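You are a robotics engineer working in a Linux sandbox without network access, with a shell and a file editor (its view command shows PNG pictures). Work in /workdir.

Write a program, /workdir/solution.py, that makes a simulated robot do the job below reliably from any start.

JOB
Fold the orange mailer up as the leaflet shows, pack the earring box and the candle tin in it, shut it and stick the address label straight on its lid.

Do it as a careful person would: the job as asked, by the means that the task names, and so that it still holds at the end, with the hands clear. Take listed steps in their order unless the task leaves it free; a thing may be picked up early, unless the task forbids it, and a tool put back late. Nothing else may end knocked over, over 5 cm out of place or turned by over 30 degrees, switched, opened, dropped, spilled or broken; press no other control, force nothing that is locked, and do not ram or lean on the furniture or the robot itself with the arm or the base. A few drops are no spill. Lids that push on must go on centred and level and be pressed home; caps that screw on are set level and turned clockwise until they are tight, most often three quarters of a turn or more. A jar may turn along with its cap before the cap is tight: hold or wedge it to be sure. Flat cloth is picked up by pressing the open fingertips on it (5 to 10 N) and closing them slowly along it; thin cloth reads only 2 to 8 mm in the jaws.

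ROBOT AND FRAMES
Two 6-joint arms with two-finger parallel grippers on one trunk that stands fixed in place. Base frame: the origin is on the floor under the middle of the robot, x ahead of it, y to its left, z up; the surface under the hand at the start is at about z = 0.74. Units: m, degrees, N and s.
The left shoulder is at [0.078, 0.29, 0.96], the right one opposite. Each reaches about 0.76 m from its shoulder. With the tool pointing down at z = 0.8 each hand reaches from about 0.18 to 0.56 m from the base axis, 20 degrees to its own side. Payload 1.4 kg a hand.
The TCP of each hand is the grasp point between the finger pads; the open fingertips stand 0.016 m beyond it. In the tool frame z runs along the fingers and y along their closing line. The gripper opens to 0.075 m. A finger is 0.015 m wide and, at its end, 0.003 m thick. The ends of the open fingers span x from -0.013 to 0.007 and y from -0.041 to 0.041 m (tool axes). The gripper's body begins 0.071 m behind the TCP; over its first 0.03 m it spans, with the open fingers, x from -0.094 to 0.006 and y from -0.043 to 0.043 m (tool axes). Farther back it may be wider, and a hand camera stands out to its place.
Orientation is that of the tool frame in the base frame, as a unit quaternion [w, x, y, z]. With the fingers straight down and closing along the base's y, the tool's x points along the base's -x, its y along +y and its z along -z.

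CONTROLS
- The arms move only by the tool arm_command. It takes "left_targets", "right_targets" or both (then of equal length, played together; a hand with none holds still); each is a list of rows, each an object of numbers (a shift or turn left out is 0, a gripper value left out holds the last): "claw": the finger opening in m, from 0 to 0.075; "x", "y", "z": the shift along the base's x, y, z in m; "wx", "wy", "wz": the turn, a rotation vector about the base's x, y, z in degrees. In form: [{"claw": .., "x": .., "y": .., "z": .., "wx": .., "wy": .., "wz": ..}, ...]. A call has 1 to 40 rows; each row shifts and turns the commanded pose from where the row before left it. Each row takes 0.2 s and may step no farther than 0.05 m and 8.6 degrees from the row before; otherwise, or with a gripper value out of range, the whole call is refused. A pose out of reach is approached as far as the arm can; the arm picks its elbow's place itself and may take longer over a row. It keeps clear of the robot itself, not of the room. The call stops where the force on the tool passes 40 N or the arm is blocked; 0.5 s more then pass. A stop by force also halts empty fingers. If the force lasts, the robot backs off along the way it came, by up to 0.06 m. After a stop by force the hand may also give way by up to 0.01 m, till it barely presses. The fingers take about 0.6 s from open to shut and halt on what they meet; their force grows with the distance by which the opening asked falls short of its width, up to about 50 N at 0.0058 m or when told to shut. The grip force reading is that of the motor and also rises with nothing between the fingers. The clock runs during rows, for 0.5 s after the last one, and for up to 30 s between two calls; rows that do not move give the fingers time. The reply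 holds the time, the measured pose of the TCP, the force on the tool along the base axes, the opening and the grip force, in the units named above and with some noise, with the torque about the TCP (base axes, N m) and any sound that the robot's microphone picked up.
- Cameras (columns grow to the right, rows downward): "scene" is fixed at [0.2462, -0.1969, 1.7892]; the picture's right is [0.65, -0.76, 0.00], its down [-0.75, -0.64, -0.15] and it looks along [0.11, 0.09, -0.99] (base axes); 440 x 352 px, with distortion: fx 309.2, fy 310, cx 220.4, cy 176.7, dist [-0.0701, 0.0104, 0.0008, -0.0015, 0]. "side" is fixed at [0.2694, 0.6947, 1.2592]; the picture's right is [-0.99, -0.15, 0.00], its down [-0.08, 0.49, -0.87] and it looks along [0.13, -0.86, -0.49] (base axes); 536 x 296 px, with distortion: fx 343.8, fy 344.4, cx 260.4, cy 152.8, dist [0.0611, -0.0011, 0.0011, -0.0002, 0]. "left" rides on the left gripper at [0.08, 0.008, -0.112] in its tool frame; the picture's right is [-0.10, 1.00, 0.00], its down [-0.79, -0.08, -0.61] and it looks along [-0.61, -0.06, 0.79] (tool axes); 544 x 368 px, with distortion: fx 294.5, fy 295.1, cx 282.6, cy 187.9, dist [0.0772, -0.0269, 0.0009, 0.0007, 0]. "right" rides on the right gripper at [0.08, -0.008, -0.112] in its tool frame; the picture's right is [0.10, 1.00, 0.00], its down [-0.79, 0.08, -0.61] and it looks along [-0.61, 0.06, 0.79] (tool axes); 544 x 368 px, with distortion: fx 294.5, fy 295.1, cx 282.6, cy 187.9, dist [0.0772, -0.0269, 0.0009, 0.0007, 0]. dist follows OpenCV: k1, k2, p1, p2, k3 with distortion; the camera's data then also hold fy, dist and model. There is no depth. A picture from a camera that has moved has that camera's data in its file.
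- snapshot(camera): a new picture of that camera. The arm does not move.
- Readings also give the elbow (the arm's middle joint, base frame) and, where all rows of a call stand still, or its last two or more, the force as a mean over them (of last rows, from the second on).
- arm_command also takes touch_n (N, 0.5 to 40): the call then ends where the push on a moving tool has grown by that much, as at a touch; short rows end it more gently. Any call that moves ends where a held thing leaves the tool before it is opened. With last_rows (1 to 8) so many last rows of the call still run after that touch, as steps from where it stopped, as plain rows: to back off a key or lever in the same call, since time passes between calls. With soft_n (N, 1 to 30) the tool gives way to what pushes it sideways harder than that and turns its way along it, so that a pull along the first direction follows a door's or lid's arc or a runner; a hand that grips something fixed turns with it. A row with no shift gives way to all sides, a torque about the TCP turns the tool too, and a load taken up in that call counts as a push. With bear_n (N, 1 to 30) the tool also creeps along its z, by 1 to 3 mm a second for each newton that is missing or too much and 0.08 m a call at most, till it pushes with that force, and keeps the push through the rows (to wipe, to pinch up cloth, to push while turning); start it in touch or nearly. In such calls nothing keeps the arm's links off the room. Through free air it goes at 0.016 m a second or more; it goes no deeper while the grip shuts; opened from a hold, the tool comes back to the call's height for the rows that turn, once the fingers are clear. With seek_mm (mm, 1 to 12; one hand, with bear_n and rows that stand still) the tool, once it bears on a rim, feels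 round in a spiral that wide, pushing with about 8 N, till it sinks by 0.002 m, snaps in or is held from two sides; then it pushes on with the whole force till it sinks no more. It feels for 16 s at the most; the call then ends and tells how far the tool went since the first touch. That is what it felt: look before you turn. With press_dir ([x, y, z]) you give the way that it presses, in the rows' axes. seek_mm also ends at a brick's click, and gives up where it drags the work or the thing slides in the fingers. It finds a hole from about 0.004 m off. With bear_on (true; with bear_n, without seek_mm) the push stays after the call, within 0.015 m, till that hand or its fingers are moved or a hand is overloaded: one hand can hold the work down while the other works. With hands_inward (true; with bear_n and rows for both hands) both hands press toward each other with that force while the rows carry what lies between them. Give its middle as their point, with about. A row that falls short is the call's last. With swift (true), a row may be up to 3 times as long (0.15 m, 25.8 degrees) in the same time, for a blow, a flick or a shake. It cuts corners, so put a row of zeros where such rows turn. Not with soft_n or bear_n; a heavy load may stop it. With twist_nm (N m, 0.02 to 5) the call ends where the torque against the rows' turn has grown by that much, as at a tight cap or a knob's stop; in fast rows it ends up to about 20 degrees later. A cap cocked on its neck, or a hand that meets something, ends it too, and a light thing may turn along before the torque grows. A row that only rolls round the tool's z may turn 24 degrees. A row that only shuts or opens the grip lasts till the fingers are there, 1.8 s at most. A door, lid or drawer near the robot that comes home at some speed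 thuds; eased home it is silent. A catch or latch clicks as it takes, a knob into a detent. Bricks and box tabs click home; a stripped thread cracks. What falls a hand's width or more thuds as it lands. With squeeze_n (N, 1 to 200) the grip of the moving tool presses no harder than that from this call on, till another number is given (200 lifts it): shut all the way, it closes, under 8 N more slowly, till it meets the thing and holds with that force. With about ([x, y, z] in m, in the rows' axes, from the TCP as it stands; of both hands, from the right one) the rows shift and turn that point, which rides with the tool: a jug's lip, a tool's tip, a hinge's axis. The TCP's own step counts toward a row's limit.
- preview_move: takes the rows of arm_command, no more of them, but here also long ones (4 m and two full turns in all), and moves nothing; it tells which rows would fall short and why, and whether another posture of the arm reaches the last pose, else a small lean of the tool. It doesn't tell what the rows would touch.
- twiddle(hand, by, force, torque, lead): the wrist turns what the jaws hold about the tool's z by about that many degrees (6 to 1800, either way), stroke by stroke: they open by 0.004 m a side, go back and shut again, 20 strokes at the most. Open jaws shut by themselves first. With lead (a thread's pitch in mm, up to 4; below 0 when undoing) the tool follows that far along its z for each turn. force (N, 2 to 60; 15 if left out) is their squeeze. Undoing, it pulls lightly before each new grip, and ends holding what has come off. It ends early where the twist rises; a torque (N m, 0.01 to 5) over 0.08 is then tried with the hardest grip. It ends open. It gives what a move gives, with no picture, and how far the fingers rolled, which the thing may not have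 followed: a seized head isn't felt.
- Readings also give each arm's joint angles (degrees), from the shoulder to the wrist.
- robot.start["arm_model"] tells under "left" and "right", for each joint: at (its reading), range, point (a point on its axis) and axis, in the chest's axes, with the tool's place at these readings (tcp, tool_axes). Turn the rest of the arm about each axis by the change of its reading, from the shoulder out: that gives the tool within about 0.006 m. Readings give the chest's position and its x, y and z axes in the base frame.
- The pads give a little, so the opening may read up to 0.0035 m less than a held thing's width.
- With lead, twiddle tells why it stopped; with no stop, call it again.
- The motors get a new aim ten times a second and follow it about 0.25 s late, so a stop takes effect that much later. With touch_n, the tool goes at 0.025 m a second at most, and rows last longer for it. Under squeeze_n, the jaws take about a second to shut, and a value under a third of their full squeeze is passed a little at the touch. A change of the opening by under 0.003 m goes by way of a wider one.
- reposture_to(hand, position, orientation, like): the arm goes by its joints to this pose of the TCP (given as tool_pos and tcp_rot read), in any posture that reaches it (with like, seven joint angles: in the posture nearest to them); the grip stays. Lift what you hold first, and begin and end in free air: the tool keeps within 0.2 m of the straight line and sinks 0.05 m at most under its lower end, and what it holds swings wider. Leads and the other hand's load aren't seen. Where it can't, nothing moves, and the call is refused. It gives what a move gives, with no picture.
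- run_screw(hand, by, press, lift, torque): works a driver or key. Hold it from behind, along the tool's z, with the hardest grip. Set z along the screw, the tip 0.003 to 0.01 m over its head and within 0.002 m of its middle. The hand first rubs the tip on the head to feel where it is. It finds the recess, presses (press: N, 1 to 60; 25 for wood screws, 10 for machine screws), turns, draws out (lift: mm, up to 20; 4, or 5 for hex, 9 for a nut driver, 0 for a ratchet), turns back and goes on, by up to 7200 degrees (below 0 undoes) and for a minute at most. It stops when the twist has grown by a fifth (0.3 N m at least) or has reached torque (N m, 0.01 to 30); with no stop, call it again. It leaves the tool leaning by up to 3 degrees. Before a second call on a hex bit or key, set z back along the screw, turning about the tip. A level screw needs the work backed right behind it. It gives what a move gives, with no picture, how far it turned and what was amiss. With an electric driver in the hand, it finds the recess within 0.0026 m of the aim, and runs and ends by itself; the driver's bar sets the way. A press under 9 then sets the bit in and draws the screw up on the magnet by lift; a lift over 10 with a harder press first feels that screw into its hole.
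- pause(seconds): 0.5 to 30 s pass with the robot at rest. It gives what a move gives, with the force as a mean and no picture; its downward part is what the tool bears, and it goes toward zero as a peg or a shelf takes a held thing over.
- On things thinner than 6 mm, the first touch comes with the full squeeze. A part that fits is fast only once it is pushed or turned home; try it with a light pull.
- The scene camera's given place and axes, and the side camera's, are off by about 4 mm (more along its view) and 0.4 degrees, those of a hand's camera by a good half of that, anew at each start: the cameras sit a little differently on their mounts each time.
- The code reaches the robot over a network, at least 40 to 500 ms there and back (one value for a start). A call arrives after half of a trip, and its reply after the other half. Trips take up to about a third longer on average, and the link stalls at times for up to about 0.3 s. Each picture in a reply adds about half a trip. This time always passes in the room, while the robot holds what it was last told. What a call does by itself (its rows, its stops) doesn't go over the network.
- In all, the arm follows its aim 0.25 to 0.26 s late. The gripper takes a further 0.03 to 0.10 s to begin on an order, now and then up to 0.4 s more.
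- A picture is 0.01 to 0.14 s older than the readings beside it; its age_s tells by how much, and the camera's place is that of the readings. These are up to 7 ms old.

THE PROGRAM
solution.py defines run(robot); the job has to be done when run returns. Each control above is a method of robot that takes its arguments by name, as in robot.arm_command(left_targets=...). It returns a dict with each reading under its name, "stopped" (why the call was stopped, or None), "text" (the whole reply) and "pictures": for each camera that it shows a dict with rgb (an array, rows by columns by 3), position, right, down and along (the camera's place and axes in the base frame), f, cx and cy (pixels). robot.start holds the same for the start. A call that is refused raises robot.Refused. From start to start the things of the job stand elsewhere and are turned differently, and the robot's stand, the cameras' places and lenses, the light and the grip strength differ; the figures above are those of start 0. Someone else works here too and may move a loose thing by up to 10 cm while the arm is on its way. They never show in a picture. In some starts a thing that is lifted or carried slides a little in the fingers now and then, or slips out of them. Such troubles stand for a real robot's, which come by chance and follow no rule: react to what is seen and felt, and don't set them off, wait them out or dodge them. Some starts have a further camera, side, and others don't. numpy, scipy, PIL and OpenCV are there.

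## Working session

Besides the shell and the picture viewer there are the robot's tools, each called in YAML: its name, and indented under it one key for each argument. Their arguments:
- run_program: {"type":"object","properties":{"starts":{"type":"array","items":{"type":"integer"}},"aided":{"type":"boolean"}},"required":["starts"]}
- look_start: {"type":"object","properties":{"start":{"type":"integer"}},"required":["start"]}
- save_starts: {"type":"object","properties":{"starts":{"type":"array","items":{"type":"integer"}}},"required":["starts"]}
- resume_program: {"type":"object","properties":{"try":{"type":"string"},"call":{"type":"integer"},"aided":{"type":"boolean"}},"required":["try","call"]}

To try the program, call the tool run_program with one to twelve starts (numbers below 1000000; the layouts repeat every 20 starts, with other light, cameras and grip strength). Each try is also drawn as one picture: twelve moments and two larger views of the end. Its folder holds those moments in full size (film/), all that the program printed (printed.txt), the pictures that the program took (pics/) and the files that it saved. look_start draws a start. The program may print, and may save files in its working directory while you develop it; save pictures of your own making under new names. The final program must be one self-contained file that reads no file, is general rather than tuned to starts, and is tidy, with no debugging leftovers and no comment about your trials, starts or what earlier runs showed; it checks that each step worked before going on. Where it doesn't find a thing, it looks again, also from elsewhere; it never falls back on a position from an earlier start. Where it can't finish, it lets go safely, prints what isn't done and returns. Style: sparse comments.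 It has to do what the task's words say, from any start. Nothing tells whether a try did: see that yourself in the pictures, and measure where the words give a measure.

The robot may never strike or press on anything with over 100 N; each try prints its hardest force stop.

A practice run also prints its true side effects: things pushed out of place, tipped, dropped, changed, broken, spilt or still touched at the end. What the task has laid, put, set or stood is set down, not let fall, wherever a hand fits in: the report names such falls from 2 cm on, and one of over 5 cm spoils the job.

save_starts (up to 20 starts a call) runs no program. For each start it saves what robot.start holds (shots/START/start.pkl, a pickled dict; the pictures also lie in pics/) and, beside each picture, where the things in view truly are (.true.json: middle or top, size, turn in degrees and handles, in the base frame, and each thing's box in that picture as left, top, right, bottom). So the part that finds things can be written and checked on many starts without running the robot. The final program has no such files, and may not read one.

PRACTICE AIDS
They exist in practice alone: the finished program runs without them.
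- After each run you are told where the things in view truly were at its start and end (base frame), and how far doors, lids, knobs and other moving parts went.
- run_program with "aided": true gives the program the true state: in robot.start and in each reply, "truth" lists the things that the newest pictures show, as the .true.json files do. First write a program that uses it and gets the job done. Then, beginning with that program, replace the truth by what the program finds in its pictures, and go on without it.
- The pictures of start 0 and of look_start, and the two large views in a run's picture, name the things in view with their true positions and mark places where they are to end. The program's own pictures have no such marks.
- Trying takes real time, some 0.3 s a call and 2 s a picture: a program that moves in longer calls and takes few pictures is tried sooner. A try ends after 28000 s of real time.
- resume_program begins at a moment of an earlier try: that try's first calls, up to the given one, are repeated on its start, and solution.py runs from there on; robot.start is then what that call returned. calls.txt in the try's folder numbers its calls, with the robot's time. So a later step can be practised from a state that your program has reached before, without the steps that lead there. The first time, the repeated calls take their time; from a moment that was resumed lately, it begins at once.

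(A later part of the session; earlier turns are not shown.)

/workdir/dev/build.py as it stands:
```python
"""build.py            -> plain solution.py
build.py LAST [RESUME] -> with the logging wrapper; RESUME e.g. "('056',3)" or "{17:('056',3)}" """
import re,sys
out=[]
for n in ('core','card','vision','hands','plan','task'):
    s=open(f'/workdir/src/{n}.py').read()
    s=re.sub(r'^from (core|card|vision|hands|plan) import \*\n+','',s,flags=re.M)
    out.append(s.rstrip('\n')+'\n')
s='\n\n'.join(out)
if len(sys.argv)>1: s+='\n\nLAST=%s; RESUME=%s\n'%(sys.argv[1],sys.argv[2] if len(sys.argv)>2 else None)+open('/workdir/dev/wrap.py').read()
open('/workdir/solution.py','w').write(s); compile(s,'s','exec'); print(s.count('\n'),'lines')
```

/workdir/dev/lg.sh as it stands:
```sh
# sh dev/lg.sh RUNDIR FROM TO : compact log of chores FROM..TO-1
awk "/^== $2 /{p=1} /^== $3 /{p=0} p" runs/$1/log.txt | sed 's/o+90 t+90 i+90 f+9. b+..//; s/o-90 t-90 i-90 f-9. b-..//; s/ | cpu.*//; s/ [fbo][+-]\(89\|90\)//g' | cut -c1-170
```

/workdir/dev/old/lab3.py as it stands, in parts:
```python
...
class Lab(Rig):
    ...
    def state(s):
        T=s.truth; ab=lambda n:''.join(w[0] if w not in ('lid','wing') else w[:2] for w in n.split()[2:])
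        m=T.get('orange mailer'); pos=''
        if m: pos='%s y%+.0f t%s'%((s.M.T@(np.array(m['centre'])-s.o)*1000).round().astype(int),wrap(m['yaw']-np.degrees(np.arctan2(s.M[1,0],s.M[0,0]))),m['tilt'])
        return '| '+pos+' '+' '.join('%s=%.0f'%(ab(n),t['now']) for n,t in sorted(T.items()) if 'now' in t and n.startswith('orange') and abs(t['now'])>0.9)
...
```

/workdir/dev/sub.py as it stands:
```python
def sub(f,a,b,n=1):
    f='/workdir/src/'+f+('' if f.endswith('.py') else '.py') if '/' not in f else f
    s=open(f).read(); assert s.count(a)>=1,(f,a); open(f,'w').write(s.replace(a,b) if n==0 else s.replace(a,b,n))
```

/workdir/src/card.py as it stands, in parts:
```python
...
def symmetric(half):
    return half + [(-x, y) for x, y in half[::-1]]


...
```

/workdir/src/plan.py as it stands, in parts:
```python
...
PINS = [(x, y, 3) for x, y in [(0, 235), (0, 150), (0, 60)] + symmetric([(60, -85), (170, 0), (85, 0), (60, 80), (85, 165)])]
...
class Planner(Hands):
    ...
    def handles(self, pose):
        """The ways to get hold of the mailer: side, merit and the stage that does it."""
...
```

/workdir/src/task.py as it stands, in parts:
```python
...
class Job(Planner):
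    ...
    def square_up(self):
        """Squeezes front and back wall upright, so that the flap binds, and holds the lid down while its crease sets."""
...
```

```bash
cd /workdir; cat > /tmp/e.py <<'E'
import sys; sys.path[:0]=['dev']
from sub import sub
sub('plan','''        if self.state['lid'] > 40:
            return []
        if not self.state['on_back']:
''','''        shut = self.state['lid'] > 40
        if not self.state['on_back'] and not shut:
''')
sub('plan','''        pins = [spot for spot in PINS if self.state['back'] < 12 or spot[1] > 140]
''','''        pins = LID_PINS if shut else [spot for spot in PINS if self.state['back'] < 12 or spot[1] > 140]
''')
sub('plan','''WORKPLACE =''','''LID_PINS = [(x, y, 60) for x, y in symmetric([(62, -22), (62, 22)])]
WORKPLACE =''')
sub('plan','''stroke == 6 or not self.handles(here):''','''stroke == 6 or max(now) > 2 and self.state['lid'] > 40:''')
sub('plan','''"""Both hands press a closed fingertip on the blank."""''','''"""Both hands press a closed fingertip on the blank or on the shut lid."""''')
sub('task','''            side, self.s = self.s, 1
            self.lay_label''','''            side, self.s = self.s, 1
            self.square_up()
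            self.lay_label''')
E
python /tmp/e.py; python dev/build.py 19; (OMP_NUM_THREADS=1 python dev/mock.py 0 1 2 3 4 5 6 7 8 9 > /tmp/m1 & OMP_NUM_THREADS=1 python dev/mock.py 10 11 12 13 14 15 16 17 18 19 > /tmp/m2; wait); cat /tmp/m1 /tmp/m2
```

```text
2271 lines
0 front 207 pps30 30 30 s24 24 s30 25 30 30 30 p30 p22 30 17 s19 19 30  | t 794 calls 320 pics 101 cpu 12 bad 0
1 front 324 pss30 30 30 s23 s25 s13 s30 30 30 30 p30 ps29 s23 s30 s16 16 17  | t 879 calls 369 pics 125 cpu 17 bad 0
2 front 264 s25 28 28 s24 s25 22 19 30 30 p30 p30 ps30 30 s30 s17 17 27  | t 805 calls 331 pics 108 cpu 16 bad 0
3 front 168 ps30 30 30 s24 24 26 26 30 30 30 p30 p21 29 25 s18 18 30  | t 755 calls 301 pics 96 cpu 11 bad 0
4 front 327 ppss30 30 30 s24 24 28 26 30 30 30 p30 p21 29 25 s19 19 29  | t 784 calls 319 pics 102 cpu 11 bad 0
5 front 171 ps30 30 30 s24 s25 s28 s30 30 30 30 p30 ps30 30 s30 14 14 25  | t 811 calls 335 pics 112 cpu 12 bad 0
6 front 207 pps30 30 30 s25 s24 s22 23 30 30 27 p27 ps30 30 s30 s19 19 29  | t 831 calls 349 pics 113 cpu 16 bad 0
7 front 219 pps30 30 30 s24 24 15 26 30 30 30 p30 p21 29 25 s19 19 30  | t 777 calls 313 pics 97 cpu 13 bad 0
8 front 261 pps30 30 30 s24 24 28 26 30 30 30 p30 p21 29 25 s18 18 29  | t 775 calls 313 pics 97 cpu 12 bad 0
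9 front 363 ps30 30 30 s25 25 s30 30 30 30 28 pp28 p25 25 s30 17 17 27  | t 779 calls 318 pics 101 cpu 9 bad 0
10 front 258 pps30 30 30 ss25 p26 s14 19 28 30 24 p24 ps30 30 s27 s19 19 25  | t 860 calls 358 pics 114 cpu 17 bad 0
11 front 180 ps24 25 25 sps25 22 s10 29 22 30 23 p23 ps30 s28 s24 20 20 22  | t 846 calls 347 pics 113 cpu 19 bad 0
12 front 216 ps30 30 30 s24 24 28 26 30 30 p30 p30 p21 29 25 s16 16 17  | t 770 calls 313 pics 97 cpu 13 bad 0
13 front 273 ps30 30 30 s24 25 s25 s30 30 30 30 p30 p15 30 30 14 14 27  | t 759 calls 308 pics 100 cpu 11 bad 0
14 front 258 s30 30 30 s24 23 18 21 30 30 30 p30 p18 s29 25 s18 18 29  | t 757 calls 302 pics 99 cpu 12 bad 0
15 front 210 s30 30 30 s25 s25 s17 s30 30 30 p30 p30 ps30 30 s30 s17 17 26  | t 855 calls 352 pics 116 cpu 18 bad 0
16 front 168 s20 25 20 s19 s24 s11 s30 30 30 30 p30 ps30 30 s30 14 18 14  | t 815 calls 328 pics 111 cpu 19 bad 0
17 front 258 pps30 30 30 s25 24 s28 26 30 30 29 p29 p16 30 s30 s19 19 30  | t 801 calls 331 pics 105 cpu 13 bad 0
18 front 321 ps30 30 30 s24 24 28 26 30 30 30 p30 p21 29 25 s18 18 29  | t 764 calls 304 pics 96 cpu 11 bad 0
19 front 210 pps30 30 30 ps11 s27 s-1 s30 30 30 30 p30 ps28 24 s29 s20 20 24  | t 889 calls 368 pics 118 cpu 20 bad 0
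```

run_program:
  starts: [3,14,15,16,18,19]
  aided: true

```text
start 3: the program ran to its end; ended at 1345 s after 699 calls; force stops 0; side effects: none; picture: runs/072_start3/film.png
truly, at the start (base frame, m): orange mailer middle [0.395, -0.127, 0.741], turned 54.0 degrees; earring box middle [0.526, 0.298, 0.748], turned 3.0 degrees; orange mailer inside top [0.392, -0.125, 0.743], turned 54.0 degrees; candle tin middle [0.352, 0.142, 0.748], turned -50.0 degrees; address label middle [0.501, -0.37, 0.815], turned -57.0 degrees; orange mailer left outer wall middle [0.328, -0.218, 0.741], turned to -0.0 degrees (shut 90.0, open 0.0); orange mailer left wall top middle [0.309, -0.244, 0.741], turned to -0.0 degrees (shut 90.0, open 0.0); orange mailer left back ear middle [0.271, -0.163, 0.741], turned to 0.0 degrees (shut 90.0, open 0.0); orange mailer left front ear middle [0.398, -0.257, 0.741], turned to -0.0 degrees (shut 90.0, open 0.0); orange mailer left inner wall middle [0.291, -0.269, 0.741], turned to 0.0 degrees (shut 90.0, open 0.0); orange mailer back wall middle [0.33, -0.08, 0.741], turned to -0.0 degrees (shut 90.0, open 0.0); orange mailer front wall middle [0.46, -0.175, 0.741], turned to 0.0 degrees (shut 90.0, open 0.0); orange mailer right lid wing middle [0.321, 0.042, 0.741], turned to 0.0 degrees (shut 90.0, open 0.0); orange mailer tuck flap middle [0.206, 0.012, 0.741], turned to -0.0 degrees (shut 90.0, open 0.0); orange mailer left lid wing middle [0.211, -0.108, 0.741], turned to -0.0 degrees (shut 90.0, open 0.0); orange mailer lid middle [0.267, -0.033, 0.741], turned to -0.0 degrees (shut 90.0, open 0.0)
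truly, at the end (base frame, m): orange mailer middle [0.41, 0.014, 0.741], turned -51.0 degrees; earring box middle [0.425, -0.011, 0.751], turned 38.0 degrees; orange mailer inside top [0.414, 0.017, 0.743], turned -51.0 degrees; candle tin middle [0.388, 0.035, 0.751], turned -27.0 degrees; address label middle [0.421, 0.004, 0.799], turned -50.0 degrees; orange mailer right wall top middle [0.461, -0.048, 0.799], turned to 92.9 degrees (shut 90.0, open 0.0); orange mailer left wall top middle [0.36, 0.076, 0.799], turned to 92.5 degrees (shut 90.0, open 0.0); orange mailer right front ear middle [0.438, -0.067, 0.77], turned to 89.4 degrees (shut 90.0, open 0.0); orange mailer right lid wing middle [0.455, -0.039, 0.776], turned to 95.6 degrees (shut 90.0, open 0.0); orange mailer right outer wall middle [0.463, -0.051, 0.771], turned to 89.5 degrees (shut 90.0, open 0.0); orange mailer right inner wall middle [0.459, -0.045, 0.771], turned to 86.4 degrees (shut 90.0, open 0.0); orange mailer left outer wall middle [0.358, 0.079, 0.771], turned to 89.5 degrees (shut 90.0, open 0.0); orange mailer right back ear middle [0.483, -0.03, 0.769], turned to 89.5 degrees (shut 90.0, open 0.0); orange mailer left inner wall middle [0.362, 0.073, 0.771], turned to 86.7 degrees (shut 90.0, open 0.0); orange mailer left lid wing middle [0.368, 0.068, 0.776], turned to 100.2 degrees (shut 90.0, open 0.0); orange mailer left back ear middle [0.382, 0.094, 0.769], turned to 89.5 degrees (shut 90.0, open 0.0)
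truly, parts that move: orange mailer left outer wall turns from 90 (shut) to 0 (open) degrees: -0 at the start, -0.3 to 90.5 on the way, 89.5 at the end; orange mailer left wall top turns from 90 (shut) to 0 (open) degrees: -0 at the start, -0 to 98.2 on the way, 92.5 at the end; orange mailer left back ear turns from 90 (shut) to 0 (open) degrees: 0 at the start, -0.5 to 157.2 on the way, 89.5 at the end; orange mailer left front ear turns from 90 (shut) to 0 (open) degrees: -0 at the start, -0 to 163.4 on the way, 89.4 at the end; orange mailer left inner wall turns from 90 (shut) to 0 (open) degrees: 0 at the start, 0 to 108.3 on the way, 86.7 at the end; orange mailer back wall turns from 90 (shut) to 0 (open) degrees: -0 at the start, -0 to 138.3 on the way, 91.3 at the end; orange mailer front wall turns from 90 (shut) to 0 (open) degrees: 0 at the start, 0 to 104.9 on the way, 88.9 at the end; orange mailer right lid wing turns from 90 (shut) to 0 (open) degrees: 0 at the start, -0.1 to 160.7 on the way, 95.6 at the end
the candle tin is not between the fingers
gap left 22.0 22.25 [-304.   14.  196.]
near [ 4. -0. -1. -4.] 0.87184536
held [-3.  1.  3.] 0.776356
label [11.  2.  0.] -1.0500000000000114 0.9699534
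gap left 0.0 0.0 [-303.   16.  196.]
gap right 30.25 25.0 [237. -69. 223.]
gap left 0.0 0.0 [-303.   17.  196.]
gap right 30.25 24.5 [237. -71. 220.]
gap left 0.0 0.0 [-303.   19.  196.]
gap right 30.5 24.5 [237. -71. 221.]
gap left 0.0 0.0 [-303.   18.  194.]
gap right 30.0 24.5 [237. -71. 221.]
gap left 0.0 0.0 [-303.   19.  195.]
gap right 30.0 24.5 [236. -73. 220.]
the mailer has not taken the fold
gave up at keeping the lid shut

start 14: the program ran to its end; ended at 897 s after 545 calls; force stops 0; side effects: none; picture: runs/072_start14/film.png
truly, at the start (base frame, m): orange mailer middle [0.407, 0.051, 0.741], turned -81.0 degrees; earring box middle [0.326, 0.33, 0.748], turned -99.0 degrees; orange mailer inside top [0.411, 0.051, 0.743], turned -81.0 degrees; candle tin middle [0.434, 0.349, 0.748], turned 16.0 degrees; address label middle [0.583, -0.211, 0.815], turned -74.0 degrees; orange mailer left inner wall middle [0.379, 0.225, 0.741], turned to -0.0 degrees (shut 90.0, open 0.0); orange mailer left wall top middle [0.384, 0.194, 0.741], turned to -0.0 degrees (shut 90.0, open 0.0); orange mailer left front ear middle [0.313, 0.139, 0.741], turned to -0.0 degrees (shut 90.0, open 0.0); orange mailer right front ear middle [0.346, -0.063, 0.741], turned to -0.0 degrees (shut 90.0, open 0.0); orange mailer left outer wall middle [0.389, 0.162, 0.741], turned to -0.0 degrees (shut 90.0, open 0.0); orange mailer front wall middle [0.328, 0.038, 0.741], turned to 0.0 degrees (shut 90.0, open 0.0); orange mailer left back ear middle [0.469, 0.165, 0.741], turned to 0.0 degrees (shut 90.0, open 0.0); orange mailer right outer wall middle [0.426, -0.06, 0.741], turned to -0.0 degrees (shut 90.0, open 0.0); orange mailer right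 wall top middle [0.431, -0.092, 0.741], turned to -0.0 degrees (shut 90.0, open 0.0); orange mailer right inner wall middle [0.436, -0.123, 0.741], turned to -0.0 degrees (shut 90.0, open 0.0); orange mailer back wall middle [0.487, 0.064, 0.741], turned to -0.0 degrees (shut 90.0, open 0.0)
truly, at the end (base frame, m): orange mailer middle [0.335, 0.036, 0.741], turned -90.0 degrees; earring box middle [0.336, 0.005, 0.751], turned 179.0 degrees; orange mailer inside top [0.339, 0.036, 0.743], turned -90.0 degrees; candle tin middle [0.361, 0.07, 0.751], turned 18.0 degrees; address label middle [0.583, -0.211, 0.815], turned -74.0 degrees; orange mailer right lid wing middle [0.356, -0.034, 0.846], turned to 96.7 degrees (shut 90.0, open 0.0); orange mailer left lid wing middle [0.357, 0.106, 0.846], turned to 96.3 degrees (shut 90.0, open 0.0); orange mailer tuck flap middle [0.344, 0.036, 0.899], turned to 80.0 degrees (shut 90.0, open 0.0); orange mailer right wall top middle [0.334, -0.044, 0.799], turned to 93.1 degrees (shut 90.0, open 0.0); orange mailer left wall top middle [0.335, 0.116, 0.799], turned to 93.9 degrees (shut 90.0, open 0.0); orange mailer right front ear middle [0.305, -0.044, 0.769], turned to 89.4 degrees (shut 90.0, open 0.0); orange mailer right outer wall middle [0.334, -0.048, 0.771], turned to 89.5 degrees (shut 90.0, open 0.0); orange mailer right inner wall middle [0.334, -0.04, 0.771], turned to 86.1 degrees (shut 90.0, open 0.0); orange mailer lid middle [0.377, 0.036, 0.849], turned to 7.3 degrees (shut 90.0, open 0.0); orange mailer right back ear middle [0.363, -0.044, 0.769], turned to 89.5 degrees (shut 90.0, open 0.0); orange mailer left front ear middle [0.306, 0.116, 0.769], turned to 89.4 degrees (shut 90.0, open 0.0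)
truly, parts that move: orange mailer left inner wall turns from 90 (shut) to 0 (open) degrees: -0 at the start, -0 to 104.1 on the way, 85.4 at the end; orange mailer left wall top turns from 90 (shut) to 0 (open) degrees: -0 at the start, -0 to 98.2 on the way, 93.9 at the end; orange mailer left front ear turns from 90 (shut) to 0 (open) degrees: -0 at the start, -0 to 162.3 on the way, 89.4 at the end; orange mailer right front ear turns from 90 (shut) to 0 (open) degrees: -0 at the start, -0 to 162.1 on the way, 89.4 at the end; orange mailer left outer wall turns from 90 (shut) to 0 (open) degrees: -0 at the start, -0.4 to 90.5 on the way, 89.5 at the end; orange mailer front wall turns from 90 (shut) to 0 (open) degrees: 0 at the start, 0 to 105.1 on the way, 89.7 at the end; orange mailer left back ear turns from 90 (shut) to 0 (open) degrees: 0 at the start, -0.9 to 158.9 on the way, 89.5 at the end; orange mailer right outer wall turns from 90 (shut) to 0 (open) degrees: -0 at the start, -0.3 to 90.4 on the way, 89.5 at the end
the mailer has been moved
the mailer has been moved
the mailer cannot be got hold of
the mailer cannot be got hold of
the mailer cannot be got hold of
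the mailer cannot be got hold of
the mailer has not taken the fold
gave up at pressing the lid home

start 15: the program ran to its end; ended at 1158 s after 663 calls; force stops 0; side effects: none; picture: runs/072_start15/film.png
truly, at the start (base frame, m): orange mailer middle [0.467, 0.162, 0.741], turned 137.0 degrees; earring box middle [0.267, 0.236, 0.748], turned -10.0 degrees; orange mailer inside top [0.464, 0.159, 0.743], turned 137.0 degrees; candle tin middle [0.346, 0.429, 0.748], turned 27.0 degrees; address label middle [0.414, -0.314, 0.815], turned -91.0 degrees; orange mailer tuck flap middle [0.308, -0.011, 0.741], turned to -0.0 degrees (shut 90.0, open 0.0); orange mailer lid middle [0.359, 0.044, 0.741], turned to -0.0 degrees (shut 90.0, open 0.0); orange mailer right lid wing middle [0.29, 0.107, 0.741], turned to 0.0 degrees (shut 90.0, open 0.0); orange mailer left lid wing middle [0.427, -0.019, 0.741], turned to 0.0 degrees (shut 90.0, open 0.0); orange mailer back wall middle [0.412, 0.102, 0.741], turned to -0.0 degrees (shut 90.0, open 0.0); orange mailer right back ear middle [0.338, 0.173, 0.741], turned to 0.0 degrees (shut 90.0, open 0.0); orange mailer right inner wall middle [0.337, 0.281, 0.741], turned to -0.0 degrees (shut 90.0, open 0.0); orange mailer right wall top middle [0.36, 0.26, 0.741], turned to -0.0 degrees (shut 90.0, open 0.0); orange mailer right outer wall middle [0.384, 0.238, 0.741], turned to -0.0 degrees (shut 90.0, open 0.0); orange mailer left back ear middle [0.489, 0.034, 0.741], turned to 0.0 degrees (shut 90.0, open 0.0); orange mailer right front ear middle [0.445, 0.289, 0.741], turned to -0.0 degrees (shut 90.0, open 0.0)
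truly, at the end (base frame, m): orange mailer middle [0.452, 0.047, 0.741], turned -90.0 degrees; earring box middle [0.45, 0.02, 0.751], turned -179.0 degrees; orange mailer inside top [0.456, 0.048, 0.743], turned -90.0 degrees; candle tin middle [0.452, 0.079, 0.751], turned -3.0 degrees; address label middle [0.455, 0.035, 0.799], turned -91.0 degrees; orange mailer left front ear middle [0.422, 0.127, 0.77], turned to 89.4 degrees (shut 90.0, open 0.0); orange mailer left wall top middle [0.451, 0.128, 0.799], turned to 92.8 degrees (shut 90.0, open 0.0); orange mailer front wall middle [0.4, 0.047, 0.77], turned to 88.8 degrees (shut 90.0, open 0.0); orange mailer tuck flap middle [0.403, 0.047, 0.769], turned to 88.2 degrees (shut 90.0, open 0.0); orange mailer left outer wall middle [0.451, 0.131, 0.771], turned to 89.5 degrees (shut 90.0, open 0.0); orange mailer left inner wall middle [0.451, 0.124, 0.771], turned to 86.5 degrees (shut 90.0, open 0.0); orange mailer left lid wing middle [0.452, 0.116, 0.776], turned to 99.3 degrees (shut 90.0, open 0.0); label feeder middle [0.459, -0.315, 0.777], turned -91.0 degrees; orange mailer lid middle [0.452, 0.047, 0.797], turned to 91.3 degrees (shut 90.0, open 0.0); orange mailer right front ear middle [0.423, -0.033, 0.77], turned to 89.4 degrees (shut 90.0, open 0.0); orange mailer left back ear middle [0.48, 0.128, 0.769], turned to 89.5 degrees (shut 90.0, open 0.0)
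truly, parts that move: orange mailer tuck flap turns from 90 (shut) to 0 (open) degrees: -0 at the start, -0.2 to 124.3 on the way, 88.2 at the end; orange mailer lid turns from 90 (shut) to 0 (open) degrees: -0 at the start, -2 to 94.7 on the way, 91.3 at the end; orange mailer right lid wing turns from 90 (shut) to 0 (open) degrees: 0 at the start, 0 to 167.3 on the way, 99.4 at the end; orange mailer left lid wing turns from 90 (shut) to 0 (open) degrees: 0 at the start, -1.4 to 167.6 on the way, 99.3 at the end; orange mailer back wall turns from 90 (shut) to 0 (open) degrees: -0 at the start, -0 to 138 on the way, 91.3 at the end; orange mailer right back ear turns from 90 (shut) to 0 (open) degrees: 0 at the start, -1.2 to 148.7 on the way, 89.5 at the end; orange mailer right inner wall turns from 90 (shut) to 0 (open) degrees: -0 at the start, -0 to 110.6 on the way, 86.5 at the end; orange mailer right wall top turns from 90 (shut) to 0 (open) degrees: -0 at the start, -0 to 94.3 on the way, 92.8 at the end
the earring box is not where it was
the earring box is not between the fingers
the mailer has been moved
the mailer has been moved
gap left 25.5 25.0 [-307.    2.  191.]
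near [ 0.  1.  0. -1.] 0.8259597
label [13.  1.  0.] -2.6999999999999886 0.96647304
gap left 0.0 0.0 [-308.    7.  190.]
gap right 22.0 22.25 [327.  13. 197.]
reached the end

start 16: the program ran to its end; ended at 197 s after 155 calls; force stops 0; side effects: none; picture: runs/072_start16/film.png
truly, at the start (base frame, m): orange mailer middle [0.362, 0.062, 0.741], turned 117.0 degrees; earring box middle [0.428, 0.333, 0.748], turned -140.0 degrees; orange mailer inside top [0.358, 0.06, 0.743], turned 117.0 degrees; candle tin middle [0.497, 0.241, 0.748], turned -52.0 degrees; address label middle [0.298, -0.234, 0.815], turned -129.0 degrees; orange mailer left lid wing middle [0.261, -0.093, 0.741], turned to 0.0 degrees (shut 90.0, open 0.0); orange mailer lid middle [0.219, -0.01, 0.741], turned to -0.0 degrees (shut 90.0, open 0.0); orange mailer back wall middle [0.29, 0.026, 0.741], turned to -0.0 degrees (shut 90.0, open 0.0); orange mailer left back ear middle [0.337, -0.065, 0.741], turned to 0.0 degrees (shut 90.0, open 0.0); orange mailer tuck flap middle [0.152, -0.044, 0.741], turned to -0.0 degrees (shut 90.0, open 0.0); orange mailer right inner wall middle [0.282, 0.219, 0.741], turned to -0.0 degrees (shut 90.0, open 0.0); orange mailer left outer wall middle [0.413, -0.039, 0.741], turned to -0.0 degrees (shut 90.0, open 0.0); orange mailer right wall top middle [0.297, 0.191, 0.741], turned to -0.0 degrees (shut 90.0, open 0.0); orange mailer right lid wing middle [0.177, 0.073, 0.741], turned to 0.0 degrees (shut 90.0, open 0.0); orange mailer left wall top middle [0.427, -0.067, 0.741], turned to -0.0 degrees (shut 90.0, open 0.0); orange mailer right outer wall middle [0.311, 0.162, 0.741], turned to -0.0 degrees (shut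 90.0, open 0.0)
truly, at the end (base frame, m): orange mailer middle [0.39, 0.016, 0.741], turned 62.0 degrees; earring box middle [0.39, 0.401, 0.748], turned -164.0 degrees; orange mailer inside top [0.386, 0.018, 0.743], turned 62.0 degrees; candle tin middle [0.519, 0.438, 0.748], turned -14.0 degrees; address label middle [0.298, -0.234, 0.815], turned -129.0 degrees; orange mailer left outer wall middle [0.338, -0.083, 0.742], turned to 0.0 degrees (shut 90.0, open 0.0); orange mailer left wall top middle [0.323, -0.112, 0.742], turned to 0.0 degrees (shut 90.0, open 0.0); orange mailer left front ear middle [0.412, -0.111, 0.742], turned to 0.0 degrees (shut 90.0, open 0.0); orange mailer left inner wall middle [0.308, -0.14, 0.742], turned to 0.1 degrees (shut 90.0, open 0.0); orange mailer left back ear middle [0.272, -0.038, 0.742], turned to 0.0 degrees (shut 90.0, open 0.0); orange mailer front wall middle [0.461, -0.021, 0.742], turned to 0.0 degrees (shut 90.0, open 0.0); orange mailer right back ear middle [0.367, 0.144, 0.742], turned to 0.1 degrees (shut 90.0, open 0.0); orange mailer back wall middle [0.318, 0.054, 0.741], turned to -0.0 degrees (shut 90.0, open 0.0); orange mailer right lid wing middle [0.291, 0.173, 0.742], turned to 0.1 degrees (shut 90.0, open 0.0); orange mailer lid middle [0.248, 0.09, 0.742], turned to 0.0 degrees (shut 90.0, open 0.0); orange mailer right outer wall middle [0.442, 0.116, 0.742], turned to 0.0 degrees (shut 90.0, open 0.0)
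truly, parts that move: orange mailer left lid wing turns from 90 (shut) to 0 (open) degrees: 0 at the start, 0 to 0.1 on the way, 0.1 at the end; orange mailer lid turns from 90 (shut) to 0 (open) degrees: -0 at the start, -0 to -0 on the way, 0 at the end; orange mailer back wall turns from 90 (shut) to 0 (open) degrees: -0 at the start, -0 to -0 on the way, -0 at the end; orange mailer left back ear turns from 90 (shut) to 0 (open) degrees: 0 at the start, 0 to 0 on the way, 0 at the end; orange mailer tuck flap turns from 90 (shut) to 0 (open) degrees: -0 at the start, -0 to -0 on the way, -0 at the end; orange mailer right inner wall turns from 90 (shut) to 0 (open) degrees: -0 at the start, -0 to -0 on the way, -0 at the end; orange mailer left outer wall turns from 90 (shut) to 0 (open) degrees: -0 at the start, -0 to -0 on the way, 0 at the end; orange mailer right wall top turns from 90 (shut) to 0 (open) degrees: -0 at the start, -0 to -0 on the way, 0 at the end
the candle tin is not between the fingers
a move was stopped: out of reach
a move through free air was stopped: stopped in row 6 (left hand): the arm was blocked; the commanded pose is now the measured one
the mailer cannot be got hold of
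the mailer cannot be got hold of
the mailer cannot be got hold of
the mailer cannot be got hold of
the mailer cannot be got hold of
the mailer has not taken the fold
gave up at raising the back wall

start 18: the program ran to its end; ended at 1297 s after 614 calls; force stops 0; side effects: none; picture: runs/072_start18/film.png
truly, at the start (base frame, m): orange mailer middle [0.509, 0.044, 0.741], turned -155.0 degrees; earring box middle [0.462, 0.196, 0.748], turned -129.0 degrees; orange mailer inside top [0.51, 0.04, 0.743], turned -155.0 degrees; candle tin middle [0.495, 0.286, 0.748], turned -175.0 degrees; address label middle [0.524, -0.39, 0.815], turned -97.0 degrees; orange mailer right inner wall middle [0.35, -0.032, 0.741], turned to -0.0 degrees (shut 90.0, open 0.0); orange mailer right wall top middle [0.378, -0.019, 0.741], turned to -0.0 degrees (shut 90.0, open 0.0); chimney middle [0.459, 0.455, 0.76], turned -90.0 degrees; chimney middle [0.459, 0.505, 0.76], turned -90.0 degrees; gravestone middle [0.459, 0.57, 0.766], turned -90.0 degrees; orange mailer right outer wall middle [0.407, -0.005, 0.741], turned to -0.0 degrees (shut 90.0, open 0.0); orange mailer right back ear middle [0.45, -0.072, 0.741], turned to 0.0 degrees (shut 90.0, open 0.0); roof bat middle [0.517, 0.475, 0.775], turned -90.0 degrees; orange mailer right front ear middle [0.382, 0.071, 0.741], turned to -0.0 degrees (shut 90.0, open 0.0); dead tree middle [0.517, 0.56, 0.778], turned -90.0 degrees; post holder middle [0.517, 0.515, 0.747], turned -90.0 degrees
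truly, at the end (base frame, m): orange mailer middle [0.429, 0.019, 0.741], turned -89.0 degrees; earring box middle [0.428, -0.011, 0.751], turned -180.0 degrees; orange mailer inside top [0.433, 0.019, 0.743], turned -89.0 degrees; candle tin middle [0.426, 0.052, 0.751], turned -173.0 degrees; address label middle [0.435, 0.005, 0.799], turned -89.0 degrees; orange mailer left front ear middle [0.396, 0.098, 0.771], turned to 89.4 degrees (shut 90.0, open 0.0); orange mailer left wall top middle [0.427, 0.099, 0.799], turned to 93.5 degrees (shut 90.0, open 0.0); orange mailer right front ear middle [0.399, -0.062, 0.771], turned to 89.4 degrees (shut 90.0, open 0.0); orange mailer right wall top middle [0.431, -0.061, 0.799], turned to 93.0 degrees (shut 90.0, open 0.0); orange mailer left outer wall middle [0.427, 0.102, 0.771], turned to 89.5 degrees (shut 90.0, open 0.0); orange mailer left inner wall middle [0.428, 0.095, 0.771], turned to 85.8 degrees (shut 90.0, open 0.0); orange mailer left lid wing middle [0.429, 0.088, 0.776], turned to 99.1 degrees (shut 90.0, open 0.0); orange mailer front wall middle [0.375, 0.018, 0.77], turned to 84.4 degrees (shut 90.0, open 0.0); orange mailer tuck flap middle [0.38, 0.018, 0.769], turned to 87.5 degrees (shut 90.0, open 0.0); orange mailer right outer wall middle [0.431, -0.065, 0.771], turned to 89.5 degrees (shut 90.0, open 0.0); orange mailer right inner wall middle [0.43, -0.057, 0.771], turned to 86.3 degrees (shut 90.0, open 0.0)
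truly, parts that move: orange mailer right inner wall turns from 90 (shut) to 0 (open) degrees: -0 at the start, -0 to 108.1 on the way, 86.3 at the end; orange mailer right wall top turns from 90 (shut) to 0 (open) degrees: -0 at the start, -0 to 94.4 on the way, 93 at the end; orange mailer right outer wall turns from 90 (shut) to 0 (open) degrees: -0 at the start, -0.2 to 90.4 on the way, 89.5 at the end; orange mailer right back ear turns from 90 (shut) to 0 (open) degrees: 0 at the start, -0.7 to 161.5 on the way, 89.4 at the end; orange mailer right front ear turns from 90 (shut) to 0 (open) degrees: -0 at the start, -0 to 161 on the way, 89.4 at the end; orange mailer right lid wing turns from 90 (shut) to 0 (open) degrees: 0 at the start, 0 to 172 on the way, 102.4 at the end; orange mailer back wall turns from 90 (shut) to 0 (open) degrees: -0 at the start, -0 to 138 on the way, 90.8 at the end; orange mailer front wall turns from 90 (shut) to 0 (open) degrees: 0 at the start, 0 to 105.2 on the way, 84.4 at the end
the earring box is not between the fingers
the mailer has been moved
the mailer has been moved
gap left 22.5 23.0 [-306.   10.  189.]
near [ 2.  1. -0. -3.] 0.78961194
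label [13.  5.  0.] -2.0999999999999943 0.8858241
gap left 22.0 0.0 [-295.  -28.  172.]
gap right 24.25 0.0 [328.  10. 197.]
reached the end

start 19: the program ran to its end; ended at 1039 s after 581 calls; force stops 0; side effects: none; picture: runs/072_start19/film.png
truly, at the start (base frame, m): orange mailer middle [0.467, 0.064, 0.741], turned 93.0 degrees; earring box middle [0.345, 0.287, 0.748], turned -114.0 degrees; orange mailer inside top [0.463, 0.064, 0.743], turned 93.0 degrees; candle tin middle [0.44, 0.401, 0.748], turned -119.0 degrees; address label middle [0.467, -0.214, 0.815], turned -97.0 degrees; orange mailer left lid wing middle [0.312, -0.037, 0.741], turned to 0.0 degrees (shut 90.0, open 0.0); orange mailer right lid wing middle [0.303, 0.149, 0.741], turned to 0.0 degrees (shut 90.0, open 0.0); orange mailer tuck flap middle [0.233, 0.053, 0.741], turned to -0.0 degrees (shut 90.0, open 0.0); orange mailer lid middle [0.308, 0.056, 0.741], turned to -0.0 degrees (shut 90.0, open 0.0); orange mailer left back ear middle [0.393, -0.042, 0.741], turned to 0.0 degrees (shut 90.0, open 0.0); orange mailer right back ear middle [0.383, 0.163, 0.741], turned to 0.0 degrees (shut 90.0, open 0.0); orange mailer right inner wall middle [0.459, 0.24, 0.741], turned to -0.0 degrees (shut 90.0, open 0.0); orange mailer back wall middle [0.387, 0.06, 0.741], turned to -0.0 degrees (shut 90.0, open 0.0); orange mailer right wall top middle [0.46, 0.209, 0.741], turned to -0.0 degrees (shut 90.0, open 0.0); orange mailer right outer wall middle [0.462, 0.177, 0.741], turned to -0.0 degrees (shut 90.0, open 0.0); orange mailer left outer wall middle [0.473, -0.048, 0.741], turned to -0.0 degrees (shut 90.0, open 0.0)
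truly, at the end (base frame, m): orange mailer middle [0.375, 0.045, 0.741], turned -102.0 degrees; earring box middle [0.366, 0.015, 0.751], turned 167.0 degrees; orange mailer inside top [0.379, 0.044, 0.743], turned -102.0 degrees; candle tin middle [0.385, 0.078, 0.751], turned -149.0 degrees; address label middle [0.467, -0.214, 0.815], turned -97.0 degrees; orange mailer right lid wing middle [0.374, -0.026, 0.84], turned to 96.0 degrees (shut 90.0, open 0.0); orange mailer right wall top middle [0.357, -0.033, 0.799], turned to 93.1 degrees (shut 90.0, open 0.0); orange mailer tuck flap middle [0.368, 0.046, 0.887], turned to 86.8 degrees (shut 90.0, open 0.0); orange mailer left lid wing middle [0.404, 0.11, 0.84], turned to 95.9 degrees (shut 90.0, open 0.0); orange mailer right outer wall middle [0.357, -0.037, 0.771], turned to 89.5 degrees (shut 90.0, open 0.0); orange mailer lid middle [0.408, 0.038, 0.847], turned to 18.0 degrees (shut 90.0, open 0.0); orange mailer right front ear middle [0.329, -0.027, 0.769], turned to 89.5 degrees (shut 90.0, open 0.0); orange mailer right inner wall middle [0.358, -0.03, 0.771], turned to 86.2 degrees (shut 90.0, open 0.0); orange mailer left wall top middle [0.392, 0.123, 0.799], turned to 93.0 degrees (shut 90.0, open 0.0); orange mailer right back ear middle [0.385, -0.039, 0.769], turned to 89.4 degrees (shut 90.0, open 0.0); orange mailer left front ear middle [0.364, 0.129, 0.769], turned to 89.4 degrees (shut 90.0, open 0.0)
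truly, parts that move: orange mailer left lid wing turns from 90 (shut) to 0 (open) degrees: 0 at the start, -0.2 to 161 on the way, 95.9 at the end; orange mailer right lid wing turns from 90 (shut) to 0 (open) degrees: 0 at the start, 0 to 161.6 on the way, 96 at the end; orange mailer tuck flap turns from 90 (shut) to 0 (open) degrees: -0 at the start, -0.1 to 149.5 on the way, 86.8 at the end; orange mailer lid turns from 90 (shut) to 0 (open) degrees: -0 at the start, -2.9 to 52.4 on the way, 18 at the end; orange mailer left back ear turns from 90 (shut) to 0 (open) degrees: 0 at the start, -6 to 145.2 on the way, 89.5 at the end; orange mailer right back ear turns from 90 (shut) to 0 (open) degrees: 0 at the start, -0.8 to 151.8 on the way, 89.4 at the end; orange mailer right inner wall turns from 90 (shut) to 0 (open) degrees: -0 at the start, -0.9 to 110 on the way, 86.2 at the end; orange mailer back wall turns from 90 (shut) to 0 (open) degrees: -0 at the start, -0 to 139 on the way, 91.3 at the end
the mailer cannot be got hold of
the mailer cannot be got hold of
the mailer cannot be got hold of
the mailer cannot be got hold of
the mailer has not taken the fold
gave up at pressing the lid home
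```

```bash
cd /workdir; for s in 14 19 15 18 3; do echo "#### $s"; sh dev/lg.sh 072_start$s 15 16 | cut -c1-170 | sed 's/t+9[0-9]//;s/t-9[0-9]//;s/i+8[0-9]//;s/i-8[0-9]//' | grep -v '^  *[0-9]* [lr](-\?[345][0-9] -[5-7]' | head -24; done
```

```text
#### 14
== 15 shutting the lid call 470 t 794 cpu 38
  AT 470 (421 3 -90) s -1 leeway 16
  LOOK 473 (439 -5 -100)  F89 B85 T67  w+100  i-90 f-101 b-93 w-95 | true (-0 -2 -0) F90 B85 L-0 T69 w+98 t-94  w-96
  TROUBLE 473 the mailer has been moved
  LOOK 480 l r (439 -5 -100)  F94 B84 T69  w+99  i-90 f-101 b-93 w-97 | true (-1 -2 0) L0 T69   w+98 t-94 w-96
  AT 480 (439 -5 -100) s 1 leeway 20
  JUMP 482 earring box (25 -4)
  LOOK 483 (459 -7 -90)  F94 B85 T69  w+98  i-90 f-101 b-93 w-98 | true (-0 -2 -0) B85 L-0 T70   w+98 t-94 w-96
  TROUBLE 483 the mailer has been moved
  LOOK 490 l r (458 -7 -90)  F94 B84 T70  w+98  i-90 f-101 b-93 w-97 | true (-0 -1 -0) T70   w+98 t-94  w-96
  SHOVE 490 (458 -7 -90) (440 40 -90)
  LOOK 493 (458 -7 -90)  F94 B84 T70  w+98  i-90 f-101 b-93 w-98 | true (0 -1 -0) F90 B85 L-0 T70   w+98 t-94
    499 r(-4 -70 32) e(0 0 2) F(2 -2 1) o2.5 | (-47 -19 -0) 
  LOOK 506 l r (440 38 -90)  F89 B85 T70  w+98  i-90 f-101 b-93 w-97 | true (-1 -1 0) T70  w+98 t-94  w-96
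  AT 506 (440 38 -90) s -1 leeway 25
  LOOK 509 (442 39 -90)  F94 B85 T70  w+100  i-90 f-101 b-93 w-94 | true (-0 -3 0) B85 T70  w+98 t-94  w-96
    512 l(-15 71 163) e(1 -1 1) F(-1 1 2) o25.8 | (6 1 -1) T93
  LOOK 513 (443 32 -91)  F93 B87 T70  w+98  i-90 f-101 b-93 w-94 | true (0 -2 -0) B85 T93  w+98 t-94  w-96
    514 l(-15 66 143) e(-0 -5 -1) F(2 2 4) o26.5 | (6 1 -1) L4 T132
    515 l(-15 -11 88) e(4 12 10)r(3 -1 0) F(-1 1 5) o26.1 | (9 -14 2) B91 L40 T153
    516 l(-15 -12 86) e(7 19 14)r(5 -1 0) F(-1 -1 5) o48.6 | (12 -19 3) L27 T113
    517 l(-15 -17 59) e(5 61 28)r(14 -1 -0) F(-2 2 14) o56.4 | (12 -17 2) t24 T98
  ! 519 stopped in row 6 (left hand): the held thing left the tool; the commanded pose is now the measured one
  JUMP 519 orange mailer (-41 -3)
#### 19
== 15 shutting the lid call 527 t 953 cpu 44
  SHOVE 527 (407 23 269) (440 40 270)
  LOOK 530 (407 23 269)  F89 B85 T70  i+90 f+87 b+91 w+98  w-97 | true (-0 -2 -0) F90 B85 T70 t+94  w+96 
    536 r(27 -18 32) e(-1 0 1) F(2 -2 0) o2.3 | (-20 31 1) 
  LOOK 543 l r (440 41 270)  F89 B85 T69  i+90 f+87 b+91 w+96  w-97 | true (-1 -1 -0) T70 t+94 w+96   w-96
  AT 543 (440 41 270) s -1 leeway 19
  LOOK 546 (440 42 270)  F88 B85 T70  i+90 f+87 b+91 w+96  w-97 | true (0 -1 -0) B85 T70 t+94 w+96   w-96
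    549 l(-15 69 163) e(1 -1 1) F(-1 1 2) o25.8 | (8 1 -1) L4 T94
  LOOK 550 (444 33 270)  F89 B87 T69  i+90 f+87 b+91 w+96  w-97 | true (0 -3 -1) B85 L4 T94 t+94 w+96   w-96
    551 l(-15 64 143) e(-0 -3 3) F(-0 2 4) o25.8 | (8 1 -1) T126
    552 l(-15 -11 88) e(1 6 6)r(2 0 0) F(-0 -0 5) o26.1 | (10 -10 1) B91 L52 T150
    553 l(-15 -12 86) e(4 18 15)r(5 -1 0) F(-1 -0 5) o49.3 | (11 -11 1) L38 T122
    554 l(-15 -17 59) e(6 44 28)r(11 -1 -0) F(-1 -3 17) o56.3 | (12 -13 1) L14
  JUMP 556 orange mailer (-80 21)
  JUMP 556 earring box (-81 21)
  JUMP 556 candle tin (-75 21)
    556 l(-15 -25 120) e(0 0 -3) F(-1 1 -2) o56.3 | (-9 -93 -3) t15 L11 T114
  JUMP 557 orange mailer (28 -5)
  JUMP 557 candle tin (36 -5)
  LOOK 561 l r (375 46 257)  F93 B88 L85 T89  i+90 f+87 b+91 w+90  w-90 | true (1 0 1) L18 T87 t+93  w+96  w-96
#### 15
== 15 shutting the lid call 536 t 914 cpu 43
  SHOVE 536 (405 44 272) (420 40 270)
  LOOK 539 (405 43 272)  F89 B85 T64  w+102  w-99 | true (-1 2 -1) F90 B84 L2 T65   w+100 
    545 r(47 -38 32) e(0 -0 1) F(2 -3 -0) o2.3 | (4 15 -2) 
  LOOK 552 l r (419 40 270)  F89 B85 T64  w+101  w-100 | true (-0 2 -0) T65  w+100   w-100
  AT 552 (419 40 270) s -1 leeway 13
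  JUMP 554 candle tin (29 -5)
  LOOK 555 (440 33 260)  F87 B85 T64  w+101  w-100 | true (-1 2 0) B84 T67  w+100   w-100
  TROUBLE 555 the mailer has been moved
  LOOK 562 l r (440 33 260)  F89 B85 T66  w+101  w-100 | true (-1 1 0) T67   w+100  w-100
  AT 562 (440 33 260) s 1 leeway 13
  LOOK 565 (457 45 267)  F85 B85 T66  w+102  w-100 | true (-1 2 1) F90 B85 T70   w+100 w-100
  TROUBLE 565 the mailer has been moved
  LOOK 572 l r (457 44 268)  F81 B85 T69  w+101  w-99 | true (-1 1 0) T70  w+100   w-100
  AT 572 (457 44 268) s -1 leeway 14
  LOOK 575 (458 45 268)  F81 B85 T69  w+100  w-99 | true (-0 1 0) B85 T70  w+100   w-100
    578 l(-15 67 163) e(1 1 3) F(-0 3 3) o25.8 | (6 3 -1) L5 T87
  LOOK 579 (459 39 267)  F81 B86 T69  w+99  w-99 | true (1 1 0) B85 L5 T87  w+100   w-99
    580 l(-15 62 143) e(1 -3 10) F(-0 3 10) o25.9 | (6 3 -1) L12 T116
    581 l(-15 -12 88) e(0 -11 -10)r(-2 0 -1) F(-1 -1 4) o26.5 | (6 3 -1) B87 L82 T105
    582 l(-15 -12 86) e(1 2 -1) F(-0 1 4) o52.5 | (5 -1 0) F84 L74 T95
    583 l(-15 -17 59) e(1 6 2)r(2 -0 -0) F(-2 -3 10) o55.1 | (5 -4 1) L95 T84
    585 l(-15 -25 120) e(2 -0 -3) F(1 3 -0) o55.2 | (5 -4 1) L91 T87
  LOOK 590 l r (451 40 269)  F82 B88 L94 T82  w+90  w-90 | true (-0 2 -0) L91   w+100  w-99
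#### 18
== 15 shutting the lid call 490 t 1012 cpu 35
  AT 490 (420 -0 -90) s -1 leeway 14
  JUMP 492 candle tin (25 -5)
  LOOK 493 (437 -7 -99)  F88 B84 T67  w+106  w-101 | true (-3 1 -0) B85 L-1 T68  w+103   w-99
  TROUBLE 493 the mailer has been moved
  LOOK 500 l r (439 -6 -99)  F89 B85 T67  w+104  w-100 | true (-2 -0 0) L-0 T68   w+103  w-99
  AT 500 (439 -6 -99) s 1 leeway 20
  JUMP 502 earring box (32 -2)
  LOOK 503 (460 -9 -87)  F89 B84 T67  w+104  w-98 | true (-5 2 -1) F90 B85 L-1 T70   w+103 w-99
  TROUBLE 503 the mailer has been moved
  LOOK 510 l r (460 -7 -87)  F89 B85 T70  w+104  w-98 | true (-3 1 -1) L-0 T71  w+103   w-99
  SHOVE 510 (460 -7 -87) (440 20 -90)
  LOOK 513 (460 -7 -87)  F89 B85 T70  w+104  w-98 | true (-3 1 -1) F90 B85 L-0 T71    w-99
    519 l(-74 -69 32) e(2 1 1) F(3 2 -1) o2.5 | (-27 -17 -3) 
  LOOK 526 l r (441 18 -90)  F89 B85 T70  w+104  w-101 | true (-2 1 0) T71   w+103  w-99
  AT 526 (441 18 -90) s -1 leeway 21
  LOOK 529 (441 17 -90)  F89 B85 T70  w+104  w-100 | true (-3 1 0) B85 T71  w+103   w-99
    532 l(-15 72 163) e(-0 -1 1) F(-3 -4 2) o25.9 | (2 3 -1) T93
  LOOK 533 (442 13 -90)  F89 B86 T70  w+104  w-100 | true (-3 2 -1) B85 T93  w+103   w-99
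    534 l(-15 66 143) e(-0 -1 10) F(-0 3 10) o26.0 | (2 3 -1) L7 T116
    535 l(-15 -12 88) e(0 -7 -13)r(-2 2 -1) F(-2 -1 4) o26.5 | (2 5 -1) B87 L84 T112
    536 l(-15 -13 86) e(2 4 -5) F(-2 -2 3) o49.8 | (2 1 0) F85 L76 T94
    537 l(-15 -18 59) e(2 9 1)r(3 -0 -1) F(-1 -0 10) o55.5 | (1 -4 0) B88 L94 T85
    539 l(-15 -25 120) e(3 -1 -5) F(-0 3 -2) o55.7 | (1 -6 1) 
#### 3
== 15 shutting the lid call 500 t 868 cpu 37
  SHOVE 500 (404 20 -90) (400 20 -50)
  LOOK 503 (404 19 -89)  F89 B85 T67  w+100  w-99 | true (0 -6 0) F90 B84 L0 T68    w-101
    509 l(-1 -72 32) e(-1 1 -1) F(-2 -2 -0) o2.2 | (2 -8 40) 
  LOOK 517 l r (402 18 -50)  F91 B85 T68  w+99  w-101 | true (-3 -5 0) F90 T68  w+96   w-101
  AT 517 (402 18 -50) s -1 leeway 27
  LOOK 520 (402 19 -50)  F91 B86 T68  w+99  w-101 | true (-3 -5 0) B85 T68  w+96   w-101
    523 l(-15 70 163) e(2 0 1) F(-3 -1 3) o26.0 | (6 -3 -1) L4 T94
  LOOK 524 (409 14 -51)  F91 B88 T68  w+99  w-101 | true (-3 -6 -0) B85 L4 T94  w+96   w-101
    525 l(-15 65 143) e(2 -6 5)r(-1 -1 -1) F(-4 -2 10) o26.7 | (6 -3 -1) t3 L13 T116
    526 l(-15 -11 88) e(-1 -4 -8) F(0 1 2) o26.0 | (3 7 -2) B88 L80 T97
    527 l(-15 -12 86) e(-3 6 -3) F(1 1 2) o50.3 | (3 6 -2) F84 L76
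    528 l(-15 -17 59) e(-8 8 1)r(2 1 1) F(-4 1 17) o55.9 | (2 4 -2) L94 T85
    530 l(-15 -25 120) e(-3 1 -7) F(-1 1 -2) o56.4 | (2 4 -2) 
  LOOK 535 l r (412 21 -52)  F88 B89 L94 T82  w+90  w-90 | true (-2 -6 -0) F84 B88 L94 T85    w-100
```

```bash
cd /workdir; cut -c1-230 runs/072_start16/log.txt | head -60
```

```text
== 0 finding the things call 0 t 0 cpu 1
  SEEK 49 earring box (435 335 40) (428 333 8 -140 0)
  SEEK 49 candle tin (504 243 1) (497 241 8 -52 0)
  SEEK 49 address label (302 -234 -129) (298 -234 75 -129 0)
  room 183.0 -477.0
== 1 raising the back wall call 49 t 61 cpu 5
  JUMP 53 candle tin (9 -63)
    55 l(106 -194 30) e(-0 1 -0) F(-0 0 0) o72.0 | (3 4 0) 
    56 l(101 -203 4) e(1 3 -0) F(2 2 0) o72.0 | (3 4 0) 
    57 l(101 -203 4) e(-0 1 -0) F(1 2 -0) o0.5 | (3 4 0) 
  TROUBLE 57 the candle tin is not between the fingers
  SEEK 63 candle tin (510 180 -6) (506 178 8 -45 0)
    67 l(47 -174 30) e(0 1 -1) F(2 2 1) o71.8 | (3 4 0) 
    68 l(40 -182 4) e(0 2 -0) F(3 2 1) o71.8 | (3 4 0) 
    69 l(40 -182 4) e(-1 -0 -0) F(2 1 -0) o45.8 | (3 4 0) 
    70 l(40 -182 42) e(1 3 -3) F(0 0 -2) o45.8 | (3 4 0) 
    74 l(265 -313 24) e(1 -5 3) F(-0 -2 0) o45.8 | (3 4 0) 
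    75 l(265 -313 4) e(2 1 -1) F(-1 -0 2) o45.8 | (3 4 0) 
    76 l(265 -313 4) e(1 -1 -1) F(-0 1 0) o54.9 | (3 4 0) 
    77 l(268 -299 96) e(1 -3 3) F(1 2 -2) o54.9 | (3 4 0) 
  SHOVE 77 (367 61 117) (380 -20 0)
  LOOK 79 (367 61 117) ob  | true (3 4 0)  | cpu 0.2
    80 r(-85 0 15) e(1 2 1) F(0 2 1) o1.3 l(85 -0 15) e(-0 -1 -1) F(1 0 1) o2.2 | (3 4 0) 
  LOOK 81 (367 61 117) ob  | true (3 4 0)  | cpu 0.2
    82 r(-85 0 3) e(1 2 1) F(0 -1 7) o1.3 l(85 -0 3) e(-1 -1 2) F(0 0 10) o2.2 | (3 4 0) 
  ! 83 None right hand out of reach, approached as far as the arm can: row 36 (row 36: the arm would meet the robot's body; short by 0.005 m and 2.0 degrees)
  ! 86 None right hand out of reach, approached as far as the arm can: row 1 (row 1: the arm would meet the robot's body; short by 0.011 m and 3.0 degrees)
  ! 89 None right hand out of reach, approached as far as the arm can: row 1 (row 1: the arm would meet the robot's body; short by 0.016 m and 4.0 degrees)
  ! 92 None right hand out of reach, approached as far as the arm can: row 1 (row 1: the arm would meet the robot's body; short by 0.016 m and 5.0 degrees)
  ! 95 None right hand out of reach, approached as far as the arm can: row 1 (row 1: the arm would meet the robot's body; short by 0.017 m and 5.0 degrees)
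  ! 98 None right hand out of reach, approached as far as the arm can: row 1 (row 1: the arm would meet the robot's body; short by 0.016 m and 6.0 degrees)
  ! 101 None right hand out of reach, approached as far as the arm can: row 1 (row 1: the arm would meet the robot's body; short by 0.013 m and 5.0 degrees)
    101 r(-40 100 3) e(-13 -2 1)r(-1 1 10) F(-1 3 2) o1.3 l(-116 -52 3) e(12 -4 2)r(0 -1 4) F(8 2 5) o2.5 | (-51 -1 -54) 
  TROUBLE 101 a move was stopped: out of reach
  ! 108 stopped in row 6 (left hand): the arm was blocked; the commanded pose is now the measured one
  TROUBLE 108 a move through free air was stopped: stopped in row 6 (left hand): the arm was blocked; the commanded pose is now the measured one
  LOOK 115 l r (394 16 62)   | true (-2 4 -0)  | cpu 0.2
    121 l(291 117 30) e(2 -3 -1) F(1 -1 -0) o64.9 | (-2 4 -0) 
    122 l(301 113 4) e(-0 1 1) F(-1 1 0) o64.9 | (-2 4 -0) 
    123 l(301 113 4) e(1 -1 1) F(-2 1 1) o39.0 | (-2 4 -0) 
    124 l(301 113 42) e(-0 0 1) F(0 -1 -2) o39.0 | (-2 4 -0) 
    127 l(345 172 24) e(-1 0 1) F(-0 0 1) o39.0 | (-2 4 -0) 
    128 l(345 172 4) e(-2 3 1) F(-2 1 6) o39.0 | (-2 4 -0) 
    129 l(345 172 4) e(-0 2 1) F(-1 0 1) o48.1 | (-2 4 -0) 
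    130 l(335 183 96) e(1 -1 -1) F(0 1 -1) o48.1 | (-2 4 -0) 
  SHOVE 130 (394 16 62) (400 20 0)
  TROUBLE 130 the mailer cannot be got hold of
  LOOK 135 l r (394 16 62)   | true (-2 4 -0)  | cpu 0.2
  SHOVE 135 (394 16 62) (400 20 -0)
  TROUBLE 135 the mailer cannot be got hold of
  LOOK 140 l r (395 17 62)   | true (-3 4 -0)  | cpu 0.2
  SHOVE 140 (395 17 62) (400 20 0)
  TROUBLE 140 the mailer cannot be got hold of
  LOOK 145 l r (394 17 62)   | true (-3 4 -0)  | cpu 0.2
  SHOVE 145 (394 17 62) (400 20 0)
  TROUBLE 145 the mailer cannot be got hold of
  LOOK 150 l r (394 17 62)   | true (-3 4 -0)  | cpu 0.2
  SHOVE 150 (394 17 62) (400 20 0)
  TROUBLE 150 the mailer cannot be got hold of
  LOOK 155 l r (394 17 62)   | true (-3 4 -0)  | cpu 0.2
```

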